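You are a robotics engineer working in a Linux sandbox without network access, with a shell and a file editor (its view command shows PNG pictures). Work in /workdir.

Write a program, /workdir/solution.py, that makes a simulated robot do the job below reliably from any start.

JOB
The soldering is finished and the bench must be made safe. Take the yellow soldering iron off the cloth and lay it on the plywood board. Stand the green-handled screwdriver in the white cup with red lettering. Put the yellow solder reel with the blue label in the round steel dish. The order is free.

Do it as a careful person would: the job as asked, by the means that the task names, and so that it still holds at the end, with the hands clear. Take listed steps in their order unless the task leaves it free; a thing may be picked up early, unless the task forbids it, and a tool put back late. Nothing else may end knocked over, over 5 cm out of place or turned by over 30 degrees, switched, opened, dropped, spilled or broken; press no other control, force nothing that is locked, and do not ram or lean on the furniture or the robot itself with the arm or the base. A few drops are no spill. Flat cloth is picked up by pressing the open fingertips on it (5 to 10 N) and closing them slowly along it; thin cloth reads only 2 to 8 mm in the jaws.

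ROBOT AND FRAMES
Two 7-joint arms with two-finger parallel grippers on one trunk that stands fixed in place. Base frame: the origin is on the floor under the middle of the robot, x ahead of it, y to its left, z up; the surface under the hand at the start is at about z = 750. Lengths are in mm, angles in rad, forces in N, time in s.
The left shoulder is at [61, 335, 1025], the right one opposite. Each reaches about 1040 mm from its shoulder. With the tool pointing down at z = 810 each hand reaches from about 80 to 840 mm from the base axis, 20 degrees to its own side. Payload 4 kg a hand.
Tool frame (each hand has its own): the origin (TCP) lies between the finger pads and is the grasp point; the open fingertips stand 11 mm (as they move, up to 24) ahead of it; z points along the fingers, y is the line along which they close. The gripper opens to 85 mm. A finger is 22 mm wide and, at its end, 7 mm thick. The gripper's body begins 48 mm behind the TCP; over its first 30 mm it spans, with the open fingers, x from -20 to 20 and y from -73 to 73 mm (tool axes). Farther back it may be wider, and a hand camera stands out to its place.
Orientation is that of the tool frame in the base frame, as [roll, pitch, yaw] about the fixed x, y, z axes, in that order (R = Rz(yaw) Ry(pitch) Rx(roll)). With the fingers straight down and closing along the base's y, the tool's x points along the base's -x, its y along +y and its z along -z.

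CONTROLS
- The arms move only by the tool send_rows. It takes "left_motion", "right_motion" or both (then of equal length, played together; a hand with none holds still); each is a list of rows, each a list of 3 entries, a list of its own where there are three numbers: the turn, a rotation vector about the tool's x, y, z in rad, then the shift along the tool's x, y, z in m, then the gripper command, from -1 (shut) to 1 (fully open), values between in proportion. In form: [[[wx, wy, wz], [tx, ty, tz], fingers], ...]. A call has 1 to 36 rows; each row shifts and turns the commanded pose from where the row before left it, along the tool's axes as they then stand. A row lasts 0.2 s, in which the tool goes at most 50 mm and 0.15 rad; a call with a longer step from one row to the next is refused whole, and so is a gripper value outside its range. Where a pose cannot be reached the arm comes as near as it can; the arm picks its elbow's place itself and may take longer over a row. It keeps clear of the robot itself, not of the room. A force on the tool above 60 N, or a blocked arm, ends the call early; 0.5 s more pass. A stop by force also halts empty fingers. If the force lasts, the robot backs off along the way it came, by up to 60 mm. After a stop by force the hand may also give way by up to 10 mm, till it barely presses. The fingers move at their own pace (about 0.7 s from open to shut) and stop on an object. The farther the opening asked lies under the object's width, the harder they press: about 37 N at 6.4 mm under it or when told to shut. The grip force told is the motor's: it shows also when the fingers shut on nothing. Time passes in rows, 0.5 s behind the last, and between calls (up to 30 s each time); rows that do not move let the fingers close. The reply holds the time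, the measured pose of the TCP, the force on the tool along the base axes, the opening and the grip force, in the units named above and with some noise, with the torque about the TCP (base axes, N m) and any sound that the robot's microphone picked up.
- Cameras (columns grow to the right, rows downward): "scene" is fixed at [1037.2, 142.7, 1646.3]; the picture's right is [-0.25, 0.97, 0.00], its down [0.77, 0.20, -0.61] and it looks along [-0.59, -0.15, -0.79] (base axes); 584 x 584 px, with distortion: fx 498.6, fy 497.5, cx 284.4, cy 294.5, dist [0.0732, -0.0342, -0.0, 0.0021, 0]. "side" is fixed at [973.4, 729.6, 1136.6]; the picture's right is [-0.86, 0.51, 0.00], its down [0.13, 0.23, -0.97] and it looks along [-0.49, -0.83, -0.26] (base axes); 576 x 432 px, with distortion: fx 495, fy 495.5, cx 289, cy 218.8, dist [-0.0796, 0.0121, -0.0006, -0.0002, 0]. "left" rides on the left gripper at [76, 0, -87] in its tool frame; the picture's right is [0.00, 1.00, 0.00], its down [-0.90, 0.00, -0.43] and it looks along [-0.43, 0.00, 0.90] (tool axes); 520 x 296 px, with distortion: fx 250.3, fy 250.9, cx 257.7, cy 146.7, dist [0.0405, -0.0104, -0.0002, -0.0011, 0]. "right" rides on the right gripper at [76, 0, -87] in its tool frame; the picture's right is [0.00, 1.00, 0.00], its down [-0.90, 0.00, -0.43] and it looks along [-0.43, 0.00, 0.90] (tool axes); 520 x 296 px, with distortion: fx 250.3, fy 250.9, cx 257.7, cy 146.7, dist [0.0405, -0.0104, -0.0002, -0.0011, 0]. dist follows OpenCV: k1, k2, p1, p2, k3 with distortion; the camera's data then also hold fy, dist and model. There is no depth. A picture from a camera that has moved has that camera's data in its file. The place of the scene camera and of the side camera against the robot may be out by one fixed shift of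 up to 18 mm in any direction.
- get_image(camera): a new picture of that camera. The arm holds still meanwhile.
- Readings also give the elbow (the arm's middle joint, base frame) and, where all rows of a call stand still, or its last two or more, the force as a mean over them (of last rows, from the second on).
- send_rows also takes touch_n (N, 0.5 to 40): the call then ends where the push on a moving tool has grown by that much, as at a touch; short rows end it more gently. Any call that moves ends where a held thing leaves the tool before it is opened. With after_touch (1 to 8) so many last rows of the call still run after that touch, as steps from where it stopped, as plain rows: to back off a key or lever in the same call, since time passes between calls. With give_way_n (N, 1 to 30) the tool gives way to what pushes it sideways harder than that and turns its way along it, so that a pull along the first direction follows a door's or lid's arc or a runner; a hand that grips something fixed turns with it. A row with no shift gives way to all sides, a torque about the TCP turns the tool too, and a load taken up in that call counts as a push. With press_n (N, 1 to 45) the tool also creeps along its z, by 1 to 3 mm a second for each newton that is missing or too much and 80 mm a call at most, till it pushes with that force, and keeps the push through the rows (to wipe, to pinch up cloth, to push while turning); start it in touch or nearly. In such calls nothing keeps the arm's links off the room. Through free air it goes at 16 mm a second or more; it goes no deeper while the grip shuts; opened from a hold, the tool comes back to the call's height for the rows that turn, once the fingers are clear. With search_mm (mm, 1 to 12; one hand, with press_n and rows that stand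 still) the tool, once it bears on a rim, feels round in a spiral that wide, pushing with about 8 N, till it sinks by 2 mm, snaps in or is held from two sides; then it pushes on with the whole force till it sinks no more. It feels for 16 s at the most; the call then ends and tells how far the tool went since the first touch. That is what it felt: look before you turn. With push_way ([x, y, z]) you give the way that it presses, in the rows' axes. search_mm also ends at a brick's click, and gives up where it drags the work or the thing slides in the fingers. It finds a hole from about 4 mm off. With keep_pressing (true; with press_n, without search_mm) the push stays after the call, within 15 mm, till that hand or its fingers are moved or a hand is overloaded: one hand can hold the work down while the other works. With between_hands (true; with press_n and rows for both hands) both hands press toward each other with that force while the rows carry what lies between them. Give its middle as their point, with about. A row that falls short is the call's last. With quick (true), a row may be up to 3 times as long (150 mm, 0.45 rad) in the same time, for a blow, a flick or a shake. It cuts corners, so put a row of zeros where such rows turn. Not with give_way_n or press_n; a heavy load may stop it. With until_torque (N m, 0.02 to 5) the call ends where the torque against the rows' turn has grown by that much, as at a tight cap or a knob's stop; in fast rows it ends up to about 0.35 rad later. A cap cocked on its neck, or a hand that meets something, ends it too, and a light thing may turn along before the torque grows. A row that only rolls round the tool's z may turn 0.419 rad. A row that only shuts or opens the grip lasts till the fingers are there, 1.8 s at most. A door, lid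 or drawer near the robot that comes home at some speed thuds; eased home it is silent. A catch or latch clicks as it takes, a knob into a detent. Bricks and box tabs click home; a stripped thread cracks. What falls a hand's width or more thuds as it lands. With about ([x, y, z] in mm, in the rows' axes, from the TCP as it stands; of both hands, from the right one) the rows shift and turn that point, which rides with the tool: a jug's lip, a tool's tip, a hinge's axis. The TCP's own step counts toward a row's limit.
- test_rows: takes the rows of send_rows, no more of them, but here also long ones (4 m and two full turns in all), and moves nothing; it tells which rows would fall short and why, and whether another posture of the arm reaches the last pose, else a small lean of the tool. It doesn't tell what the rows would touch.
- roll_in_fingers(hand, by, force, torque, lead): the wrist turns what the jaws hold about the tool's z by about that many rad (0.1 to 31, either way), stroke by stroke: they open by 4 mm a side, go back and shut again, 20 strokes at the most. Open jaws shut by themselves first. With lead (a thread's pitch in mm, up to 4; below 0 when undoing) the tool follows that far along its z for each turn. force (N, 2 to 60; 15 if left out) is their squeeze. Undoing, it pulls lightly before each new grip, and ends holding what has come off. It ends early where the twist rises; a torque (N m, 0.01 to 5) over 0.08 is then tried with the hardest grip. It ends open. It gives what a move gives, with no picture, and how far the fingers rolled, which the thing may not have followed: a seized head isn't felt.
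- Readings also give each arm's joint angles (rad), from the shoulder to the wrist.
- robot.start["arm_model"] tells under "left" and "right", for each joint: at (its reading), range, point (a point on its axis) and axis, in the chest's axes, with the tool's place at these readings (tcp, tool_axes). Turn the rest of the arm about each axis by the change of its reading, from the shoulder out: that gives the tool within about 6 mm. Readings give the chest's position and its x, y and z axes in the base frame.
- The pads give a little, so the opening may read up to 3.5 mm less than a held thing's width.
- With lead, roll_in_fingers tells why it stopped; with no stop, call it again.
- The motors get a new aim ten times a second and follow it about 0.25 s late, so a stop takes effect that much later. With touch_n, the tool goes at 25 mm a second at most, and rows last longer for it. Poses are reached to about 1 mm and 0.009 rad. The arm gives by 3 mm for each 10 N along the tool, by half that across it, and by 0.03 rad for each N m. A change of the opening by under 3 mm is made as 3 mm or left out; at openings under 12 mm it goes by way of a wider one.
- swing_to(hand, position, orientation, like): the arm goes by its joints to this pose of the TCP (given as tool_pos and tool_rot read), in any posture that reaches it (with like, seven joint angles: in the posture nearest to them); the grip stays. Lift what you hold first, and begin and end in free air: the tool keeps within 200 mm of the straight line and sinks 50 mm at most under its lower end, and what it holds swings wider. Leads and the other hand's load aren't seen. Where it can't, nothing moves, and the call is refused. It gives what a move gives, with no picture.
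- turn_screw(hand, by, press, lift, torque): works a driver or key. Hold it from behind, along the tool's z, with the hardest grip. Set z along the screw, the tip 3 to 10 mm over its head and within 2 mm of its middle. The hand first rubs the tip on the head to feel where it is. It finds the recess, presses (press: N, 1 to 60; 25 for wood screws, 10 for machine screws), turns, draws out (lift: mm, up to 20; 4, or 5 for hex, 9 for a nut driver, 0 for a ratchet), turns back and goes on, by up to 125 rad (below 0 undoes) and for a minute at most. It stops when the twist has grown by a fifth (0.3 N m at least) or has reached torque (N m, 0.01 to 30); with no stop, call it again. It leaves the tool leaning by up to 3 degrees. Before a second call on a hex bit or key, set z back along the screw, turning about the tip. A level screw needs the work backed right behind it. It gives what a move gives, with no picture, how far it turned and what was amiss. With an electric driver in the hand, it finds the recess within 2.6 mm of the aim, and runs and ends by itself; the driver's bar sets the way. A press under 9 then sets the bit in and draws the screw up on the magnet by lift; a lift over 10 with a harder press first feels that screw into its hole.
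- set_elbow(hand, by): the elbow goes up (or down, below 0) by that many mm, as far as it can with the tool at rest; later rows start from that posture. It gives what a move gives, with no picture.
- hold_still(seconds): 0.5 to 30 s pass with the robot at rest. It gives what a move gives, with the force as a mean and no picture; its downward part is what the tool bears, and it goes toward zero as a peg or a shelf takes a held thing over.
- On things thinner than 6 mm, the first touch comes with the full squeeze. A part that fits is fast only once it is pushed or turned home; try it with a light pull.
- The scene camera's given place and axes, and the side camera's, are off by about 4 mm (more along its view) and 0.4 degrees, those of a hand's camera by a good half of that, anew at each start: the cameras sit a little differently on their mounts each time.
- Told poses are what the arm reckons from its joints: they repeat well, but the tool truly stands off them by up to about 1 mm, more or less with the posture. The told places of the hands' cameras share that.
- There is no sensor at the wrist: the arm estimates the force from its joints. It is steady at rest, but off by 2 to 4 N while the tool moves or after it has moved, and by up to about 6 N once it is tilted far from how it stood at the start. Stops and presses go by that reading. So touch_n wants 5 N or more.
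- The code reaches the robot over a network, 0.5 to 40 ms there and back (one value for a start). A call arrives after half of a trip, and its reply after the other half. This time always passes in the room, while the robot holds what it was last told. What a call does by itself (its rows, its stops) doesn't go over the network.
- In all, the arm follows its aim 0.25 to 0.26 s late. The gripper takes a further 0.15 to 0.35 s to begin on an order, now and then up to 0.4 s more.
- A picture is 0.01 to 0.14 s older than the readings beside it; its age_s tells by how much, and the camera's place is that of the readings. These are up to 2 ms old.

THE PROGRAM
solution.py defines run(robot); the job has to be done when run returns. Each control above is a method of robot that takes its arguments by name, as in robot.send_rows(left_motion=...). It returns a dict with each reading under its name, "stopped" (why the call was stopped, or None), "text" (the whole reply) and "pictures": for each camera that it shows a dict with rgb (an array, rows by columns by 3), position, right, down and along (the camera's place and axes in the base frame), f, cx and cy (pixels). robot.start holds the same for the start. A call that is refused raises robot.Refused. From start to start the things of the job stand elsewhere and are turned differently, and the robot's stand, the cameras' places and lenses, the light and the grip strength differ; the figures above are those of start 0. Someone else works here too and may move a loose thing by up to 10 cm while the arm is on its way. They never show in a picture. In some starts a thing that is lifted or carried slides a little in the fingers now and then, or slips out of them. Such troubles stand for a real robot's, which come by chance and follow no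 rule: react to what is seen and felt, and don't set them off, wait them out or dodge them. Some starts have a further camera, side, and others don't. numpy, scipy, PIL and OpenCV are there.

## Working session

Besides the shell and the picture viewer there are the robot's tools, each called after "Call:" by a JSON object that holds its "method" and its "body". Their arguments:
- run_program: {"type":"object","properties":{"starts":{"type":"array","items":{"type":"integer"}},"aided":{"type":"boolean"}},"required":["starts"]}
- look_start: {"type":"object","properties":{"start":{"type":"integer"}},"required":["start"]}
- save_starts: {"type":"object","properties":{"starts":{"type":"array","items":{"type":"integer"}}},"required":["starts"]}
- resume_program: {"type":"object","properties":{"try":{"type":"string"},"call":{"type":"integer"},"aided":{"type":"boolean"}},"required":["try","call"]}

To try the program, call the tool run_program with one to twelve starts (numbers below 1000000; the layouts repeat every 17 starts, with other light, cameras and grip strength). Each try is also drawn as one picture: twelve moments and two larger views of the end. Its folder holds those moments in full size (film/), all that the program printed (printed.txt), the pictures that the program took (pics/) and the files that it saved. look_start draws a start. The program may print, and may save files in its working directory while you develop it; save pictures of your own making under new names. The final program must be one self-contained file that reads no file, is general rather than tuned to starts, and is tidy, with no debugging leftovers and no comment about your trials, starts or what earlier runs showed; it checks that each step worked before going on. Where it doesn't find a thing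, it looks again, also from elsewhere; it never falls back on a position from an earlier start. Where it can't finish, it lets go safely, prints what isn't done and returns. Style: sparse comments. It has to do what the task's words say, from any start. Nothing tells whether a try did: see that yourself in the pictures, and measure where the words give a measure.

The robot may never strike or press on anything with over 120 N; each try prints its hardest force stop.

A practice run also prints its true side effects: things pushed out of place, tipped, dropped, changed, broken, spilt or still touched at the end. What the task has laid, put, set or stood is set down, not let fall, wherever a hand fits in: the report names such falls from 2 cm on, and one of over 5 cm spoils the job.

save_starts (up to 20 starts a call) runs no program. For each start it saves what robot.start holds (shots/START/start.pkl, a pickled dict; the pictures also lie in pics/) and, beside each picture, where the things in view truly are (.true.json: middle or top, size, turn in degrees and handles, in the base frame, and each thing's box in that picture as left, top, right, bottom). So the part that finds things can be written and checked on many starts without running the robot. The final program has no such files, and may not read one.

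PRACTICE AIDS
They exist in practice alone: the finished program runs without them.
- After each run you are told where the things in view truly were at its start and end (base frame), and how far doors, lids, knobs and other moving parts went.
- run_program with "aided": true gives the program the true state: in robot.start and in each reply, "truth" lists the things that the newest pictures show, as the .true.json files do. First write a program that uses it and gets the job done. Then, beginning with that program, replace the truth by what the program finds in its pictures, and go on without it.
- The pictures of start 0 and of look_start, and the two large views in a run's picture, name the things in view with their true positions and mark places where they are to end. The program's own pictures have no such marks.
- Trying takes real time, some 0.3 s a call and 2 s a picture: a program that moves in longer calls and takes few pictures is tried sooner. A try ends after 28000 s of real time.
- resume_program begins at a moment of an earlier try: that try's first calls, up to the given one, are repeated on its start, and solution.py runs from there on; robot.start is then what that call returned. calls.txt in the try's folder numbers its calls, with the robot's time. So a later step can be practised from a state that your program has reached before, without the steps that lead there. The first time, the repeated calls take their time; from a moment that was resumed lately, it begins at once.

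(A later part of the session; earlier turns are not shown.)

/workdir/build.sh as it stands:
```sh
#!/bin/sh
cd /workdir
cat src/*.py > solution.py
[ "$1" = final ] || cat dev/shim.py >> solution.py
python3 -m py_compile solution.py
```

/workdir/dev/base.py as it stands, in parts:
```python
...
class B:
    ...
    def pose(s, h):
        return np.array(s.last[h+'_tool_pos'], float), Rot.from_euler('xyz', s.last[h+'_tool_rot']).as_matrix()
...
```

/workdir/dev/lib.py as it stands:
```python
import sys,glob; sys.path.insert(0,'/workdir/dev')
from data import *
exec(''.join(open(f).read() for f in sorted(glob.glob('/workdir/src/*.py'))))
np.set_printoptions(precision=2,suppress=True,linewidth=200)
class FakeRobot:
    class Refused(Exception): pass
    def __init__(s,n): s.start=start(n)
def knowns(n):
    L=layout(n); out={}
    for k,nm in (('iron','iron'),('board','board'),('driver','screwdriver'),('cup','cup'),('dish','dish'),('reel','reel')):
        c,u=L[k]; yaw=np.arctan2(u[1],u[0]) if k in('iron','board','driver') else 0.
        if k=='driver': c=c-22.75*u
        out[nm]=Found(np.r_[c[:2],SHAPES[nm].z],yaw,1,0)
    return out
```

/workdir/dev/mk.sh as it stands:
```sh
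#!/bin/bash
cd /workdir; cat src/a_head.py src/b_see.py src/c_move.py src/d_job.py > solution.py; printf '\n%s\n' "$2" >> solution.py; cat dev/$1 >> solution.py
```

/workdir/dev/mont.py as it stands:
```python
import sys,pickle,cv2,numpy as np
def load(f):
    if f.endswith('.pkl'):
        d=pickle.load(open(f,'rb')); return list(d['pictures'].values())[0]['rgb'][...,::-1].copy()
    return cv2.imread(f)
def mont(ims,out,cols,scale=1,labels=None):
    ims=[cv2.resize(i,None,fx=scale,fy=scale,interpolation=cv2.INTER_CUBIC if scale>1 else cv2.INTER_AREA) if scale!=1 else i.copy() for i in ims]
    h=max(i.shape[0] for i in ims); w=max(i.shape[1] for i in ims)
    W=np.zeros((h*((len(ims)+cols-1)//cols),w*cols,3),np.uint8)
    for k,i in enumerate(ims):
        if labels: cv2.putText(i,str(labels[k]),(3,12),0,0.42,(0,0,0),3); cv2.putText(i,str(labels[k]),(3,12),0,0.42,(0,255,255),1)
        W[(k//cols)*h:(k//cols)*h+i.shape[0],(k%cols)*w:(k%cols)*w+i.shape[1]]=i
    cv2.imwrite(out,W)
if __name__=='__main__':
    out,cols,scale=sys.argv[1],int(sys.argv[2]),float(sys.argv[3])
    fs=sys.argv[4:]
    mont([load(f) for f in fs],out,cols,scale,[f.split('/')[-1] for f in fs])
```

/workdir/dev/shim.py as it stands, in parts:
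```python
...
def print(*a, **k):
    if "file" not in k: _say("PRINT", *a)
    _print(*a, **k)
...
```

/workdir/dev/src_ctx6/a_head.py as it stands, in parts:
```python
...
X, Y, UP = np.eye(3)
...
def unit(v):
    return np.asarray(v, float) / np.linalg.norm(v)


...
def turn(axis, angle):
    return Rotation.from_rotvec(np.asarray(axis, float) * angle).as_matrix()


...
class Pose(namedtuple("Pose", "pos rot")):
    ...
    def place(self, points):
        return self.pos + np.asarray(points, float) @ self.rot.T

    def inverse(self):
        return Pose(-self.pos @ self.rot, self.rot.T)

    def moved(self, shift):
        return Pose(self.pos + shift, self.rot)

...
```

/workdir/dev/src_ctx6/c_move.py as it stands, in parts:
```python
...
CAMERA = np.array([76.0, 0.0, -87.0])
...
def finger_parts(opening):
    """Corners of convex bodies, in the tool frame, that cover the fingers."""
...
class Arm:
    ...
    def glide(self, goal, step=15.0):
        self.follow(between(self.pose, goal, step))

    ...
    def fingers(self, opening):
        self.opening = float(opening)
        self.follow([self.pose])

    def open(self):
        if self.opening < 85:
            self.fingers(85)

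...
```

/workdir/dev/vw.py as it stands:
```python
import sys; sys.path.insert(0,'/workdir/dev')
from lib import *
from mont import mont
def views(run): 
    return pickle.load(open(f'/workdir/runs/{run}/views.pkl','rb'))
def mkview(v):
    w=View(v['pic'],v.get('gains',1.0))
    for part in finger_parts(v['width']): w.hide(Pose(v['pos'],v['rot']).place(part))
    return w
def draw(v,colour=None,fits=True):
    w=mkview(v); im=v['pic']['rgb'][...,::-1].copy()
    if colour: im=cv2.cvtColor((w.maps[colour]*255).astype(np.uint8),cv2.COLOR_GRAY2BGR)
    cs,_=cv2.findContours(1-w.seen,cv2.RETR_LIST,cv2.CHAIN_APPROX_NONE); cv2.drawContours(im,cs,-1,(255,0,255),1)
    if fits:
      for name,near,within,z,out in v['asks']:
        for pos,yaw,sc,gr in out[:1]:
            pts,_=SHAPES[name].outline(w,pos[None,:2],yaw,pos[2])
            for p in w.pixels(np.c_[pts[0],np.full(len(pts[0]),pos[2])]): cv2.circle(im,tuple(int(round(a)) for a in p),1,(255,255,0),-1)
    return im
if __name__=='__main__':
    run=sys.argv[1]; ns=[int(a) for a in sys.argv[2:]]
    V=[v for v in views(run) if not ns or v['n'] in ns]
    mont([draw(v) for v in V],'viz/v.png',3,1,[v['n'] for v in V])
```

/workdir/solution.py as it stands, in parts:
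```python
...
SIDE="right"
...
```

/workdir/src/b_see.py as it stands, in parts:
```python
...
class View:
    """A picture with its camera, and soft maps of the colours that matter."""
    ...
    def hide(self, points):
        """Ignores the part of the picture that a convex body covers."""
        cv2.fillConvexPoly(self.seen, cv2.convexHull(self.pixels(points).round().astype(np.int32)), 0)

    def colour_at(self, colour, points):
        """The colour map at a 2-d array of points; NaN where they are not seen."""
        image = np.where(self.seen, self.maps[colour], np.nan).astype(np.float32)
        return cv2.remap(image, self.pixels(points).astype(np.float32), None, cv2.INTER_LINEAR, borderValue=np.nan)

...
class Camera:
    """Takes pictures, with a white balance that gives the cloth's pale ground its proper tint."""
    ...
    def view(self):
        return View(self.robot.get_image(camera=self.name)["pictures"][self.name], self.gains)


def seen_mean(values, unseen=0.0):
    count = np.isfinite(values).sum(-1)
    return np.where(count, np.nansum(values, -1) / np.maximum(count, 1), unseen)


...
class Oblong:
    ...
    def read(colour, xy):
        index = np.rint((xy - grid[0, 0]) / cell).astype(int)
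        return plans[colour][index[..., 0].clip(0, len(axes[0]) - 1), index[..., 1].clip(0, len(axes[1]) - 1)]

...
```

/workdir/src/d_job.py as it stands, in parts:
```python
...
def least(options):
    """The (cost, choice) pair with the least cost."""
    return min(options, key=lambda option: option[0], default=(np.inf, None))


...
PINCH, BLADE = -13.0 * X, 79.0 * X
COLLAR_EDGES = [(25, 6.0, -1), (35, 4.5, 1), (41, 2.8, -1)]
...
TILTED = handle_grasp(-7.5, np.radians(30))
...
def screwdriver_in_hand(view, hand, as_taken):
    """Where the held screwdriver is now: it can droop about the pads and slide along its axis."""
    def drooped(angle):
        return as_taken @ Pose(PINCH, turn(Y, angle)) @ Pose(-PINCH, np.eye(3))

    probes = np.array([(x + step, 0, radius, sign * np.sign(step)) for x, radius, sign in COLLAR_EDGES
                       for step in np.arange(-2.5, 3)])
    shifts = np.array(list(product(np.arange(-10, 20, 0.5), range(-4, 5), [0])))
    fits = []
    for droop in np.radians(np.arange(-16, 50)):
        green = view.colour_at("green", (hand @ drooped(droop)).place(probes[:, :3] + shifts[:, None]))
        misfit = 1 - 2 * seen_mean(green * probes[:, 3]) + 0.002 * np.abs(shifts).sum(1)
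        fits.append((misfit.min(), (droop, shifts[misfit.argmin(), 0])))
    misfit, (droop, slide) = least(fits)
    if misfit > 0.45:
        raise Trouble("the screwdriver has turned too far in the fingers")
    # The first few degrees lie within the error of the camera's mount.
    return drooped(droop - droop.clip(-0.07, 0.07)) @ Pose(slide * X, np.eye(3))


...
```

Call:
{"method": "resume_program", "body": {"try": "034_start74", "call": 104, "aided": true}}

```text
start 74: the program crashed; ended at 208 s after 3 calls; force stops 0; side effects: screwdriver is still touched; picture: runs/036_start74/film.png
truly, at the start (base frame, mm): soldering iron middle [804.0, 115.0, 762.0], turned 90.0 degrees; plywood work board middle [644.0, 30.0, 761.0], turned 90.0 degrees; green screwdriver middle [372.0, 158.0, 756.0], turned 175.0 degrees; white tool cup middle [293.0, -241.0, 803.0], turned -104.0 degrees; solder reel middle [271.0, 94.0, 763.0], turned -86.0 degrees; steel parts dish middle [390.0, 34.0, 757.0], turned 70.0 degrees; red screwdriver middle [525.0, 225.0, 756.0], turned 160.0 degrees; black board brush middle [505.0, 65.0, 758.0], turned 87.0 degrees; steel tweezers middle [514.0, -110.0, 754.0], turned 93.0 degrees; tweezers leg middle [520.0, -120.0, 754.0], turned to -0.0 degrees (shut 0.0, open 5.0); red glue box middle [625.0, 410.0, 810.0], turned 95.0 degrees
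truly, at the end (base frame, mm): soldering iron middle [641.0, 28.0, 777.0], turned 91.0 degrees; plywood work board middle [644.0, 30.0, 761.0], turned 90.0 degrees; green screwdriver middle [296.0, -247.0, 846.0], turned 106.0 degrees; white tool cup middle [293.0, -241.0, 803.0], turned -104.0 degrees; solder reel middle [378.0, 35.0, 768.0], turned -96.0 degrees; steel parts dish middle [394.0, 34.0, 757.0], turned 70.0 degrees; flux tin middle [330.0, -350.0, 760.0], turned 90.0 degrees; steel tweezers middle [514.0, -110.0, 754.0], turned 93.0 degrees; tweezers leg middle [520.0, -120.0, 754.0], turned to -0.0 degrees (shut 0.0, open 5.0); pale phone mid-frame middle [540.0, -330.0, 753.0], turned 95.0 degrees; dark phone mid-frame middle [300.0, 450.0, 753.0], turned 90.0 degrees; black board brush middle [505.0, 65.0, 758.0], turned 87.0 degrees; red glue box middle [625.0, 410.0, 810.0], turned 95.0 degrees; white adaptor box middle [515.0, -600.0, 780.0], turned 86.0 degrees
truly, parts that move: tweezers leg turns from 0 (shut) to 5 (open) degrees: -0 at the start, -0 to -0 on the way, -0 at the end
start [ 296.3 -247.9  913.6] 14.0 ([296.0, -248.0, 870.0], 105.0, 69, [814.0, 925.0]) est [ 300.1 -262.7  867.8] 7.1
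[[-0.11  0.97  0.23]
 [ 0.41  0.26 -0.88]
 [-0.91 -0.   -0.42]]
Traceback (most recent call last):
  File "solution.py", line 1162, in run
    hit = arm.follow(between(arm.pose, Pose(np.r_[295.6, -246.1, z], arm.pose.rot), 2.0), touch_n=6); tell(hit)
                                                                                                      ~~~~^^^^^
  File "solution.py", line 1157, in tell
    est = arm.pose @ screwdriver_in_hand(view, arm.pose, TILTED.inverse())
                     ~~~~~~~~~~~~~~~~~~~^^^^^^^^^^^^^^^^^^^^^^^^^^^^^^^^^^
  File "solution.py", line 997, in screwdriver_in_hand
    raise Trouble("the screwdriver has turned too far in the fingers")
<run_path>.Trouble: the screwdriver has turned too far in the fingers
```

```bash
cd /workdir && ./build.sh final && cat dev/ev_inhand.py; cat runs/034_start74/pics/128_right.json | head -c 900; echo; sed -n 84,98p runs/034_start74/calls.txt
```

```text
import sys; sys.path.insert(0,'/workdir/dev')
from vw import *
def fit(view,hand,as_taken,ys):
    def drooped(angle): return as_taken @ Pose(PINCH, turn(Y, angle)) @ Pose(-PINCH, np.eye(3))
    probes = np.array([(x + step, 0, radius, sign * np.sign(step)) for x, radius, sign in COLLAR_EDGES for step in np.arange(-2.5, 3)])
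    shifts = np.array(list(product(np.arange(-10, 20, 0.5), ys, [0]))); fits=[]
    for droop in np.radians(np.arange(-16, 50)):
        green = view.colour_at("green", (hand @ drooped(droop)).place(probes[:, :3] + shifts[:, None]))
        misfit = 1 - 2 * seen_mean(green * probes[:, 3]) + 0.002 * np.abs(shifts).sum(1)
        fits.append((misfit.min(), (np.degrees(droop), *shifts[misfit.argmin(), :2])))
    m,r=least(fits); return f'{m:.2f} d{r[0]:3.0f} s{r[1]:4.1f} y{r[2]:2.0f}'
for f in sorted(glob.glob('/workdir/runs/0[12]*/views.pkl')):
    run=f.split('/')[-2]
    if int(run[:3])<14: continue
    out=[]
    for v in views(run):
        if 11<v['width']<16 and v['pos'][2]>880:
            w=mkview(v); hand=Pose(v['pos'],v['rot']); t=[t for t in v['truth'] or [] if t['name']=='green screwdriver']
            out.append(f"{run} {v['n']} | {fit(w,hand,TILTED.inverse(),[0])} | {fit(w,hand,TILTED.inverse(),range(-4,5))} | {hand.inverse().place(t[0]['centre']).round(1) if t else ''}")
    for o in out[-3:][::2]: print(o)
print(TILTED.inverse().place(23*X))
{"position": [267.5, -140.3, 880.6], "right": [0.9655, 0.2604, -0.0026], "down": [0.0009, 0.0065, 1.0], "along": [0.2604, -0.9655, 0.0061], "f": 250.3, "cx": 257.7, "cy": 146.7, "fy": 250.9, "dist": [0.0405, -0.0104, -0.0002, -0.0011, 0], "model": "radial", "age_s": 0.026}
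84 166.5 s send_rows
85 166.5 s get_image
86 173.9 s send_rows
87 176.5 s set_elbow
88 178.1 s send_rows
89 178.1 s get_image
90 181.5 s send_rows
91 181.5 s get_image
92 182.8 s send_rows
93 187.2 s send_rows
94 187.2 s get_image
95 188.6 s send_rows
96 190.1 s send_rows
97 197.3 s send_rows
98 197.3 s get_image
```

```bash
cd /workdir && cat > dev/rel_test4.py <<'EOF'

def _ci(self, robot, name): self.robot, self.name, self.gains = robot, name, np.ones(3)
Camera.__init__ = _ci
def run(robot):
    arm = Arm(robot, SIDE); arm.opening = 36.0
    def tell(tag):
        rep = robot.get_image(camera=SIDE)
        t = [t for t in rep["truth"] if t["name"] == "green screwdriver"]
        print(tag, arm.pose.pos.round(1), arm.width, rep[SIDE + "_ft_force"], t and (t[0]["centre"], t[0]["yaw"], t[0]["tilt"], t[0]["foot_top_z"], arm.pose.inverse().place(t[0]["centre"]).round(1)))
    tell("start"); print(arm.pose.rot.round(2))
    arm.fingers(0); tell("shut")
    for _ in range(3): arm.glide(arm.pose.moved(4 * UP), 8.0); tell("up")
    arm.glide(arm.pose.moved(25 * UP), 8.0); tell("up")
EOF
dev/mk.sh rel_test4.py 'SIDE="right"'
```

```text
(no output)
```

Call:
{"method": "resume_program", "body": {"try": "034_start74", "call": 94, "aided": true}}

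```text
start 74: the program crashed; ended at 187 s after 1 calls; force stops 0; side effects: none; picture: runs/037_start74/film.png
truly, at the start (base frame, mm): soldering iron middle [804.0, 115.0, 762.0], turned 90.0 degrees; plywood work board middle [644.0, 30.0, 761.0], turned 90.0 degrees; green screwdriver middle [372.0, 158.0, 756.0], turned 175.0 degrees; white tool cup middle [293.0, -241.0, 803.0], turned -104.0 degrees; solder reel middle [271.0, 94.0, 763.0], turned -86.0 degrees; steel parts dish middle [390.0, 34.0, 757.0], turned 70.0 degrees; red screwdriver middle [525.0, 225.0, 756.0], turned 160.0 degrees; black board brush middle [505.0, 65.0, 758.0], turned 87.0 degrees; steel tweezers middle [514.0, -110.0, 754.0], turned 93.0 degrees; tweezers leg middle [520.0, -120.0, 754.0], turned to -0.0 degrees (shut 0.0, open 5.0); red glue box middle [625.0, 410.0, 810.0], turned 95.0 degrees
truly, at the end (base frame, mm): soldering iron middle [641.0, 28.0, 777.0], turned 91.0 degrees; plywood work board middle [644.0, 30.0, 761.0], turned 90.0 degrees; green screwdriver middle [375.0, 161.0, 756.0], turned 160.0 degrees; white tool cup middle [293.0, -241.0, 803.0], turned -104.0 degrees; solder reel middle [378.0, 35.0, 768.0], turned -96.0 degrees; steel parts dish middle [394.0, 34.0, 757.0], turned 70.0 degrees; black board brush middle [505.0, 65.0, 758.0], turned 87.0 degrees; red screwdriver middle [525.0, 225.0, 756.0], turned 160.0 degrees; steel tweezers middle [514.0, -110.0, 754.0], turned 93.0 degrees; tweezers leg middle [520.0, -120.0, 754.0], turned to -0.0 degrees (shut 0.0, open 5.0); small green sensor board middle [722.0, 111.0, 757.0], turned 100.0 degrees; dark phone mid-frame middle [300.0, 450.0, 753.0], turned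 90.0 degrees; opened white phone middle [728.0, 84.0, 753.0], turned 86.0 degrees; phone battery middle [726.0, 56.0, 754.0], turned 87.0 degrees; red glue box middle [625.0, 410.0, 810.0], turned 95.0 degrees; red tool kit box middle [640.0, 402.0, 771.0], turned 84.0 degrees
truly, parts that move: tweezers leg turns from 0 (shut) to 5 (open) degrees: -0 at the start, -0 to -0 on the way, -0 at the end
Traceback (most recent call last):
  File "solution.py", line 1154, in run
    tell("start"); print(arm.pose.rot.round(2))
    ~~~~^^^^^^^^^
  File "solution.py", line 1153, in tell
    print(tag, arm.pose.pos.round(1), arm.width, rep[SIDE + "_ft_force"], t and (t[0]["centre"], t[0]["yaw"], t[0]["tilt"], t[0]["foot_top_z"], arm.pose.inverse().place(t[0]["centre"]).round(1)))
                                                 ~~~^^^^^^^^^^^^^^^^^^^^
KeyError: 'right_ft_force'
```

```bash
cd /workdir && sed -i 's/ rep\[SIDE + "_ft_force"\],//' dev/rel_test4.py && dev/mk.sh rel_test4.py 'SIDE="right"'
```

```text
(no output)
```

Call:
{"method": "resume_program", "body": {"try": "034_start74", "call": 94, "aided": true}}

```text
start 74: the program ran to its end; ended at 192 s after 11 calls; force stops 0; side effects: screwdriver is still touched; picture: runs/038_start74/film.png
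truly, at the start (base frame, mm): soldering iron middle [804.0, 115.0, 762.0], turned 90.0 degrees; plywood work board middle [644.0, 30.0, 761.0], turned 90.0 degrees; green screwdriver middle [372.0, 158.0, 756.0], turned 175.0 degrees; white tool cup middle [293.0, -241.0, 803.0], turned -104.0 degrees; solder reel middle [271.0, 94.0, 763.0], turned -86.0 degrees; steel parts dish middle [390.0, 34.0, 757.0], turned 70.0 degrees; red screwdriver middle [525.0, 225.0, 756.0], turned 160.0 degrees; black board brush middle [505.0, 65.0, 758.0], turned 87.0 degrees; steel tweezers middle [514.0, -110.0, 754.0], turned 93.0 degrees; tweezers leg middle [520.0, -120.0, 754.0], turned to -0.0 degrees (shut 0.0, open 5.0); red glue box middle [625.0, 410.0, 810.0], turned 95.0 degrees
truly, at the end (base frame, mm): soldering iron middle [641.0, 28.0, 777.0], turned 91.0 degrees; plywood work board middle [644.0, 30.0, 761.0], turned 90.0 degrees; green screwdriver middle [374.0, 161.0, 791.0], turned 162.0 degrees; white tool cup middle [293.0, -241.0, 803.0], turned -104.0 degrees; solder reel middle [378.0, 35.0, 768.0], turned -96.0 degrees; steel parts dish middle [394.0, 34.0, 757.0], turned 70.0 degrees; black board brush middle [505.0, 65.0, 758.0], turned 87.0 degrees; red screwdriver middle [525.0, 225.0, 756.0], turned 160.0 degrees; steel tweezers middle [514.0, -110.0, 754.0], turned 93.0 degrees; tweezers leg middle [520.0, -120.0, 754.0], turned to -0.0 degrees (shut 0.0, open 5.0); small green sensor board middle [722.0, 111.0, 757.0], turned 100.0 degrees; dark phone mid-frame middle [300.0, 450.0, 753.0], turned 90.0 degrees; opened white phone middle [728.0, 84.0, 753.0], turned 86.0 degrees; phone battery middle [726.0, 56.0, 754.0], turned 87.0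 degrees; red glue box middle [625.0, 410.0, 810.0], turned 95.0 degrees; red tool kit box middle [640.0, 402.0, 771.0], turned 84.0 degrees
truly, parts that move: tweezers leg turns from 0 (shut) to 5 (open) degrees: -0 at the start, -0 to -0 on the way, -0 at the end
start [415.1 147.3 775.6] 36.4 ([375.0, 161.0, 756.0], 160.0, 9, [745.0, 767.0], array([27. , -0.9, 38.1]))
[[-0.81  0.34 -0.47]
 [ 0.3   0.94  0.17]
 [ 0.5  -0.   -0.87]]
shut [415.5 147.7 776.4] 14.0 ([375.0, 162.0, 756.0], 162.0, 10, [745.0, 767.0], array([27.1, -0.4, 39. ]))
up [414.9 146.9 779.5] 14.0 ([374.0, 161.0, 759.0], 162.0, 10, [748.0, 770.0], array([27.3, -0.7, 39.3]))
up [414.7 146.9 783.8] 14.0 ([374.0, 161.0, 763.0], 162.0, 10, [752.0, 774.0], array([27. , -0.7, 39.5]))
up [414.5 146.7 787.4] 14.0 ([374.0, 161.0, 767.0], 162.0, 10, [756.0, 778.0], array([27.1, -0.3, 39. ]))
up [414.6 146.9 812.3] 14.0 ([374.0, 161.0, 791.0], 162.0, 10, [780.0, 802.0], array([26.7, -0.6, 39.8]))
```

```bash
cd /workdir && ./build.sh final && cat > dev/ev_inhand2.py <<'EOF'
import sys,json; sys.path.insert(0,'/workdir/dev')
from vw import *
def fit(view,hand,as_taken,lo):
    def drooped(angle): return as_taken @ Pose(PINCH, turn(Y, angle)) @ Pose(-PINCH, np.eye(3))
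    probes = np.array([(x + step, 0, radius, sign * np.sign(step)) for x, radius, sign in COLLAR_EDGES for step in np.arange(-2.5, 3)])
    shifts = np.array(list(product(np.arange(-10, 20, 0.5), range(-4,5), [0]))); fits=[]
    for droop in np.radians(np.arange(lo, 50)):
        green = view.colour_at("green", (hand @ drooped(droop)).place(probes[:, :3] + shifts[:, None]))
        misfit = 1 - 2 * seen_mean(green * probes[:, 3]) + 0.002 * np.abs(shifts).sum(1)
        fits.append((misfit.min(), (np.degrees(droop), *shifts[misfit.argmin(), :2])))
    m,r=least(fits); c=(drooped(np.radians(r[0]))@Pose(r[1]*X,np.eye(3))).place(23*X)
    return m,r[0],r[1],c[0],c[2]
G=TILTED.inverse()
for n in (122,124,126,128):
    p=json.load(open(f'/workdir/runs/034_start74/pics/{n}_right.json')); p['rgb']=cv2.imread(f'/workdir/runs/034_start74/pics/{n}_right.png')[...,::-1]
    w=View(p); rot=w.axes.T@np.array([[0,1,0],unit([-0.9,0,-0.43]),unit([-0.43,0,0.9])]); hand=Pose(w.eye-rot@CAMERA,rot)
    for part in finger_parts(14): w.hide(hand.place(part))
    print(n,np.array(fit(w,hand,G,-16)),np.array(fit(w,hand,G,-40)))
for f in sorted(glob.glob('/workdir/runs/0[123]*/views.pkl')):
    run=f.split('/')[-2]
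    if not 14<=int(run[:3])<=30: continue
    rows=[]
    for v in views(run):
        t=[t for t in v['truth'] or [] if t['name']=='green screwdriver']
        if 11<v['width']<16 and v['pos'][2]>880:
            hand=Pose(v['pos'],v['rot']); r=fit(mkview(v),hand,G,-40)
            rows.append(r+(tuple(hand.inverse().place(t[0]['centre'])[::2]) if t else (np.nan,np.nan)))
    if rows:
        R=np.array(rows); print(run,'droops',R[:,1].round().astype(int),'last',R[-1].round(1))
EOF
python3 dev/ev_inhand2.py
```

```text
122 [  0.31 -16.     3.    33.83  30.  ] [  0.06 -40.    11.    42.27  12.4 ]
124 [  0.34 -16.     4.    34.8   30.24] [  0.06 -40.    11.    42.27  12.4 ]
126 [  0.33 -16.     4.    34.8   30.24] [  0.06 -36.     9.    40.74  15.86]
128 [  0.35 -16.     3.5   34.31  30.12] [  0.06 -36.     9.    40.74  15.86]
014_start12 droops [4 3 5] last [ 0.1  5.  -1.  24.7 40.6 26.8 38.9]
014_start13 droops [3 2 2] last [ 0.1  2.  -1.5 25.2 38.8 25.5 38.8]
014_start14 droops [-4 -3 -1] last [ 0.1 -1.   0.  27.5 38.  28.8 38.2]
014_start15 droops [0 1 3] last [ 0.1  3.  -4.  22.8 38.  25.9 39.8]
014_start16 droops [5 5 3] last [ 0.2  3.   0.5 26.6 40.4 26.8 38. ]
014_start5 droops [4 4 4] last [ 0.1  4.  -2.  24.2 39.6 25.4 38.6]
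014_start7 droops [-3 -3  0] last [ 0.1  0.  -1.  26.3 38.1 28.2 36.5]
014_start8 droops [-3 -4 -2] last [ 0.1 -2.  -1.  26.9 37.  26.6 39.1]
016_start41 droops [ -1  -2  -1  -5  -1  -3  -3  -3   0  -1 -11  -6  -7  -4  -2  -4  -2  -2  -4] last [ 0.1 -4.  -2.  26.5 35.5  nan  nan]
016_start46 droops [-4 -6  8  5  9] last [ 0.1  9.  -1.5 22.8 42.3  nan  nan]
016_start47 droops [ 0 -3  2] last [ 0.   2.   0.  26.5 39.6  nan  nan]
016_start48 droops [1 1 3] last [ 0.1  3.   0.5 26.6 40.4  nan  nan]
016_start49 droops [ 9  9 10] last [ 0.1 10.  -2.5 21.6 42.1  nan  nan]
016_start50 droops [-1 -1  4] last [ 0.1  4.   0.  25.8 40.7  nan  nan]
019_start41 droops [-2 -3 -3] last [ 0.1 -3.  -3.  25.4 35.5 25.3 38.4]
019_start46 droops [-1  0  1] last [ 0.1  1.  -2.  25.1 38.1 30.1 40. ]
019_start47 droops [-1  3  3] last [ 0.1  3.   0.5 26.6 40.4 26.4 39.5]
023_start51 droops [3 3 2] last [ 0.1  2.   0.  26.5 39.6  nan  nan]
023_start52 droops [4 4 5] last [ 0.1  5.   0.  25.5 41.2  nan  nan]
023_start53 droops [1 1 0] last [ 0.1  0.  -0.5 26.7 38.3  nan  nan]
023_start54 droops [ 1  1 -1] last [ 0.1 -1.  -1.  26.6 37.5  nan  nan]
023_start55 droops [-1  3  0] last [ 0.1  0.  -1.  26.3 38.1  nan  nan]
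023_start56 droops [13 13 12 14] last [ 0.1 14.   0.  21.9 45.6  nan  nan]
024_start56 droops [ 3  1 -1] last [ 0.1 -1.  -1.  26.6 37.5 26.1 38.1]
025_start14 droops [0 1 3 3 2 5] last [ 0.1  5.  -3.5 22.6 39.2 29.2 40.1]
025_start16 droops [-1  0  4] last [ 0.1  4.   0.5 26.2 41.  26.8 38.7]
025_start41 droops [3 3 2] last [ 0.1  2.   0.  26.5 39.6 25.4 38.6]
025_start46 droops [ 2 -1  3] last [ 0.1  3.   0.  26.2 40.2 31.7 41.7]
025_start56 droops [-8] last [ 0.1 -8.   0.  29.4 34.1 28.5 35. ]
026_start47 droops [4 3 5] last [ 0.1  5.  -3.5 22.6 39.2 26.1 39.7]
027_start56 droops [ 0  0 -2] last [ 0.1 -2.   0.  27.8 37.5 26.4 39. ]
029_start57 droops [2 1 2] last [ 0.1  2.  -1.  25.7 39.1 27.2 38.9]
029_start58 droops [-5 -3  0] last [ 0.1  0.   0.  27.2 38.6 30.3 36.9]
029_start59 droops [-2  1  3] last [ 0.1  3.  -0.5 25.8 39.9 26.8 38.8]
029_start60 droops [-3  1  5] last [ 0.1  5.  -0.5 25.1 40.9 29.8 39.5]
029_start61 droops [1 2 1] last [ 0.1  1.   1.5 28.1 39.9 26.5 39.2]
029_start62 droops [ 0 -3 -1] last [ 0.1 -1.  -0.5 27.  37.8 28.5 39.6]
029_start63 droops [-8 -5 -4] last [ 0.1 -4.   0.  28.3 36.3 27.3 39.4]
029_start64 droops [1 1 3] last [ 0.1  3.   0.  26.2 40.2 26.2 37.9]
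029_start65 droops [2 2 1] last [ 0.1  1.   0.  26.8 39.1 26.9 39. ]
029_start66 droops [3 4 7] last [ 0.1  7.  -1.  23.9 41.6 26.5 38.8]
030_start14 droops [1 3 3] last [ 0.1  3.   0.  26.2 40.2 28.1 39. ]
030_start46 droops [-1  0  4] last [ 0.1  4.  -1.5 24.6 39.9 30.6 41.1]
030_start59 droops [1 2 4] last [ 0.1  4.  -1.  25.  40.1 26.6 38.7]
030_start64 droops [1 2 4] last [ 0.1  4.   0.  25.8 40.7 25.7 38.5]
030_start7 droops [1 0 2] last [ 0.1  2.  -1.5 25.2 38.8 26.1 38.2]
```

```bash
cd /workdir && python3 - <<'EOF'
p='src/d_job.py'; s=open(p).read()
old='np.arange(-16, 50)'; assert old in s; s=s.replace(old,'np.arange(-45, 50)')
old='''    if misfit > 0.45:
'''
new='''    # With the blade turned toward the camera, the hand would come down on the cup's rim.
    if misfit > 0.45 or droop < np.radians(-13):
'''
assert old in s; s=s.replace(old,new)
open(p,'w').write(s)
EOF
./build.sh
```

```text
(no output)
```

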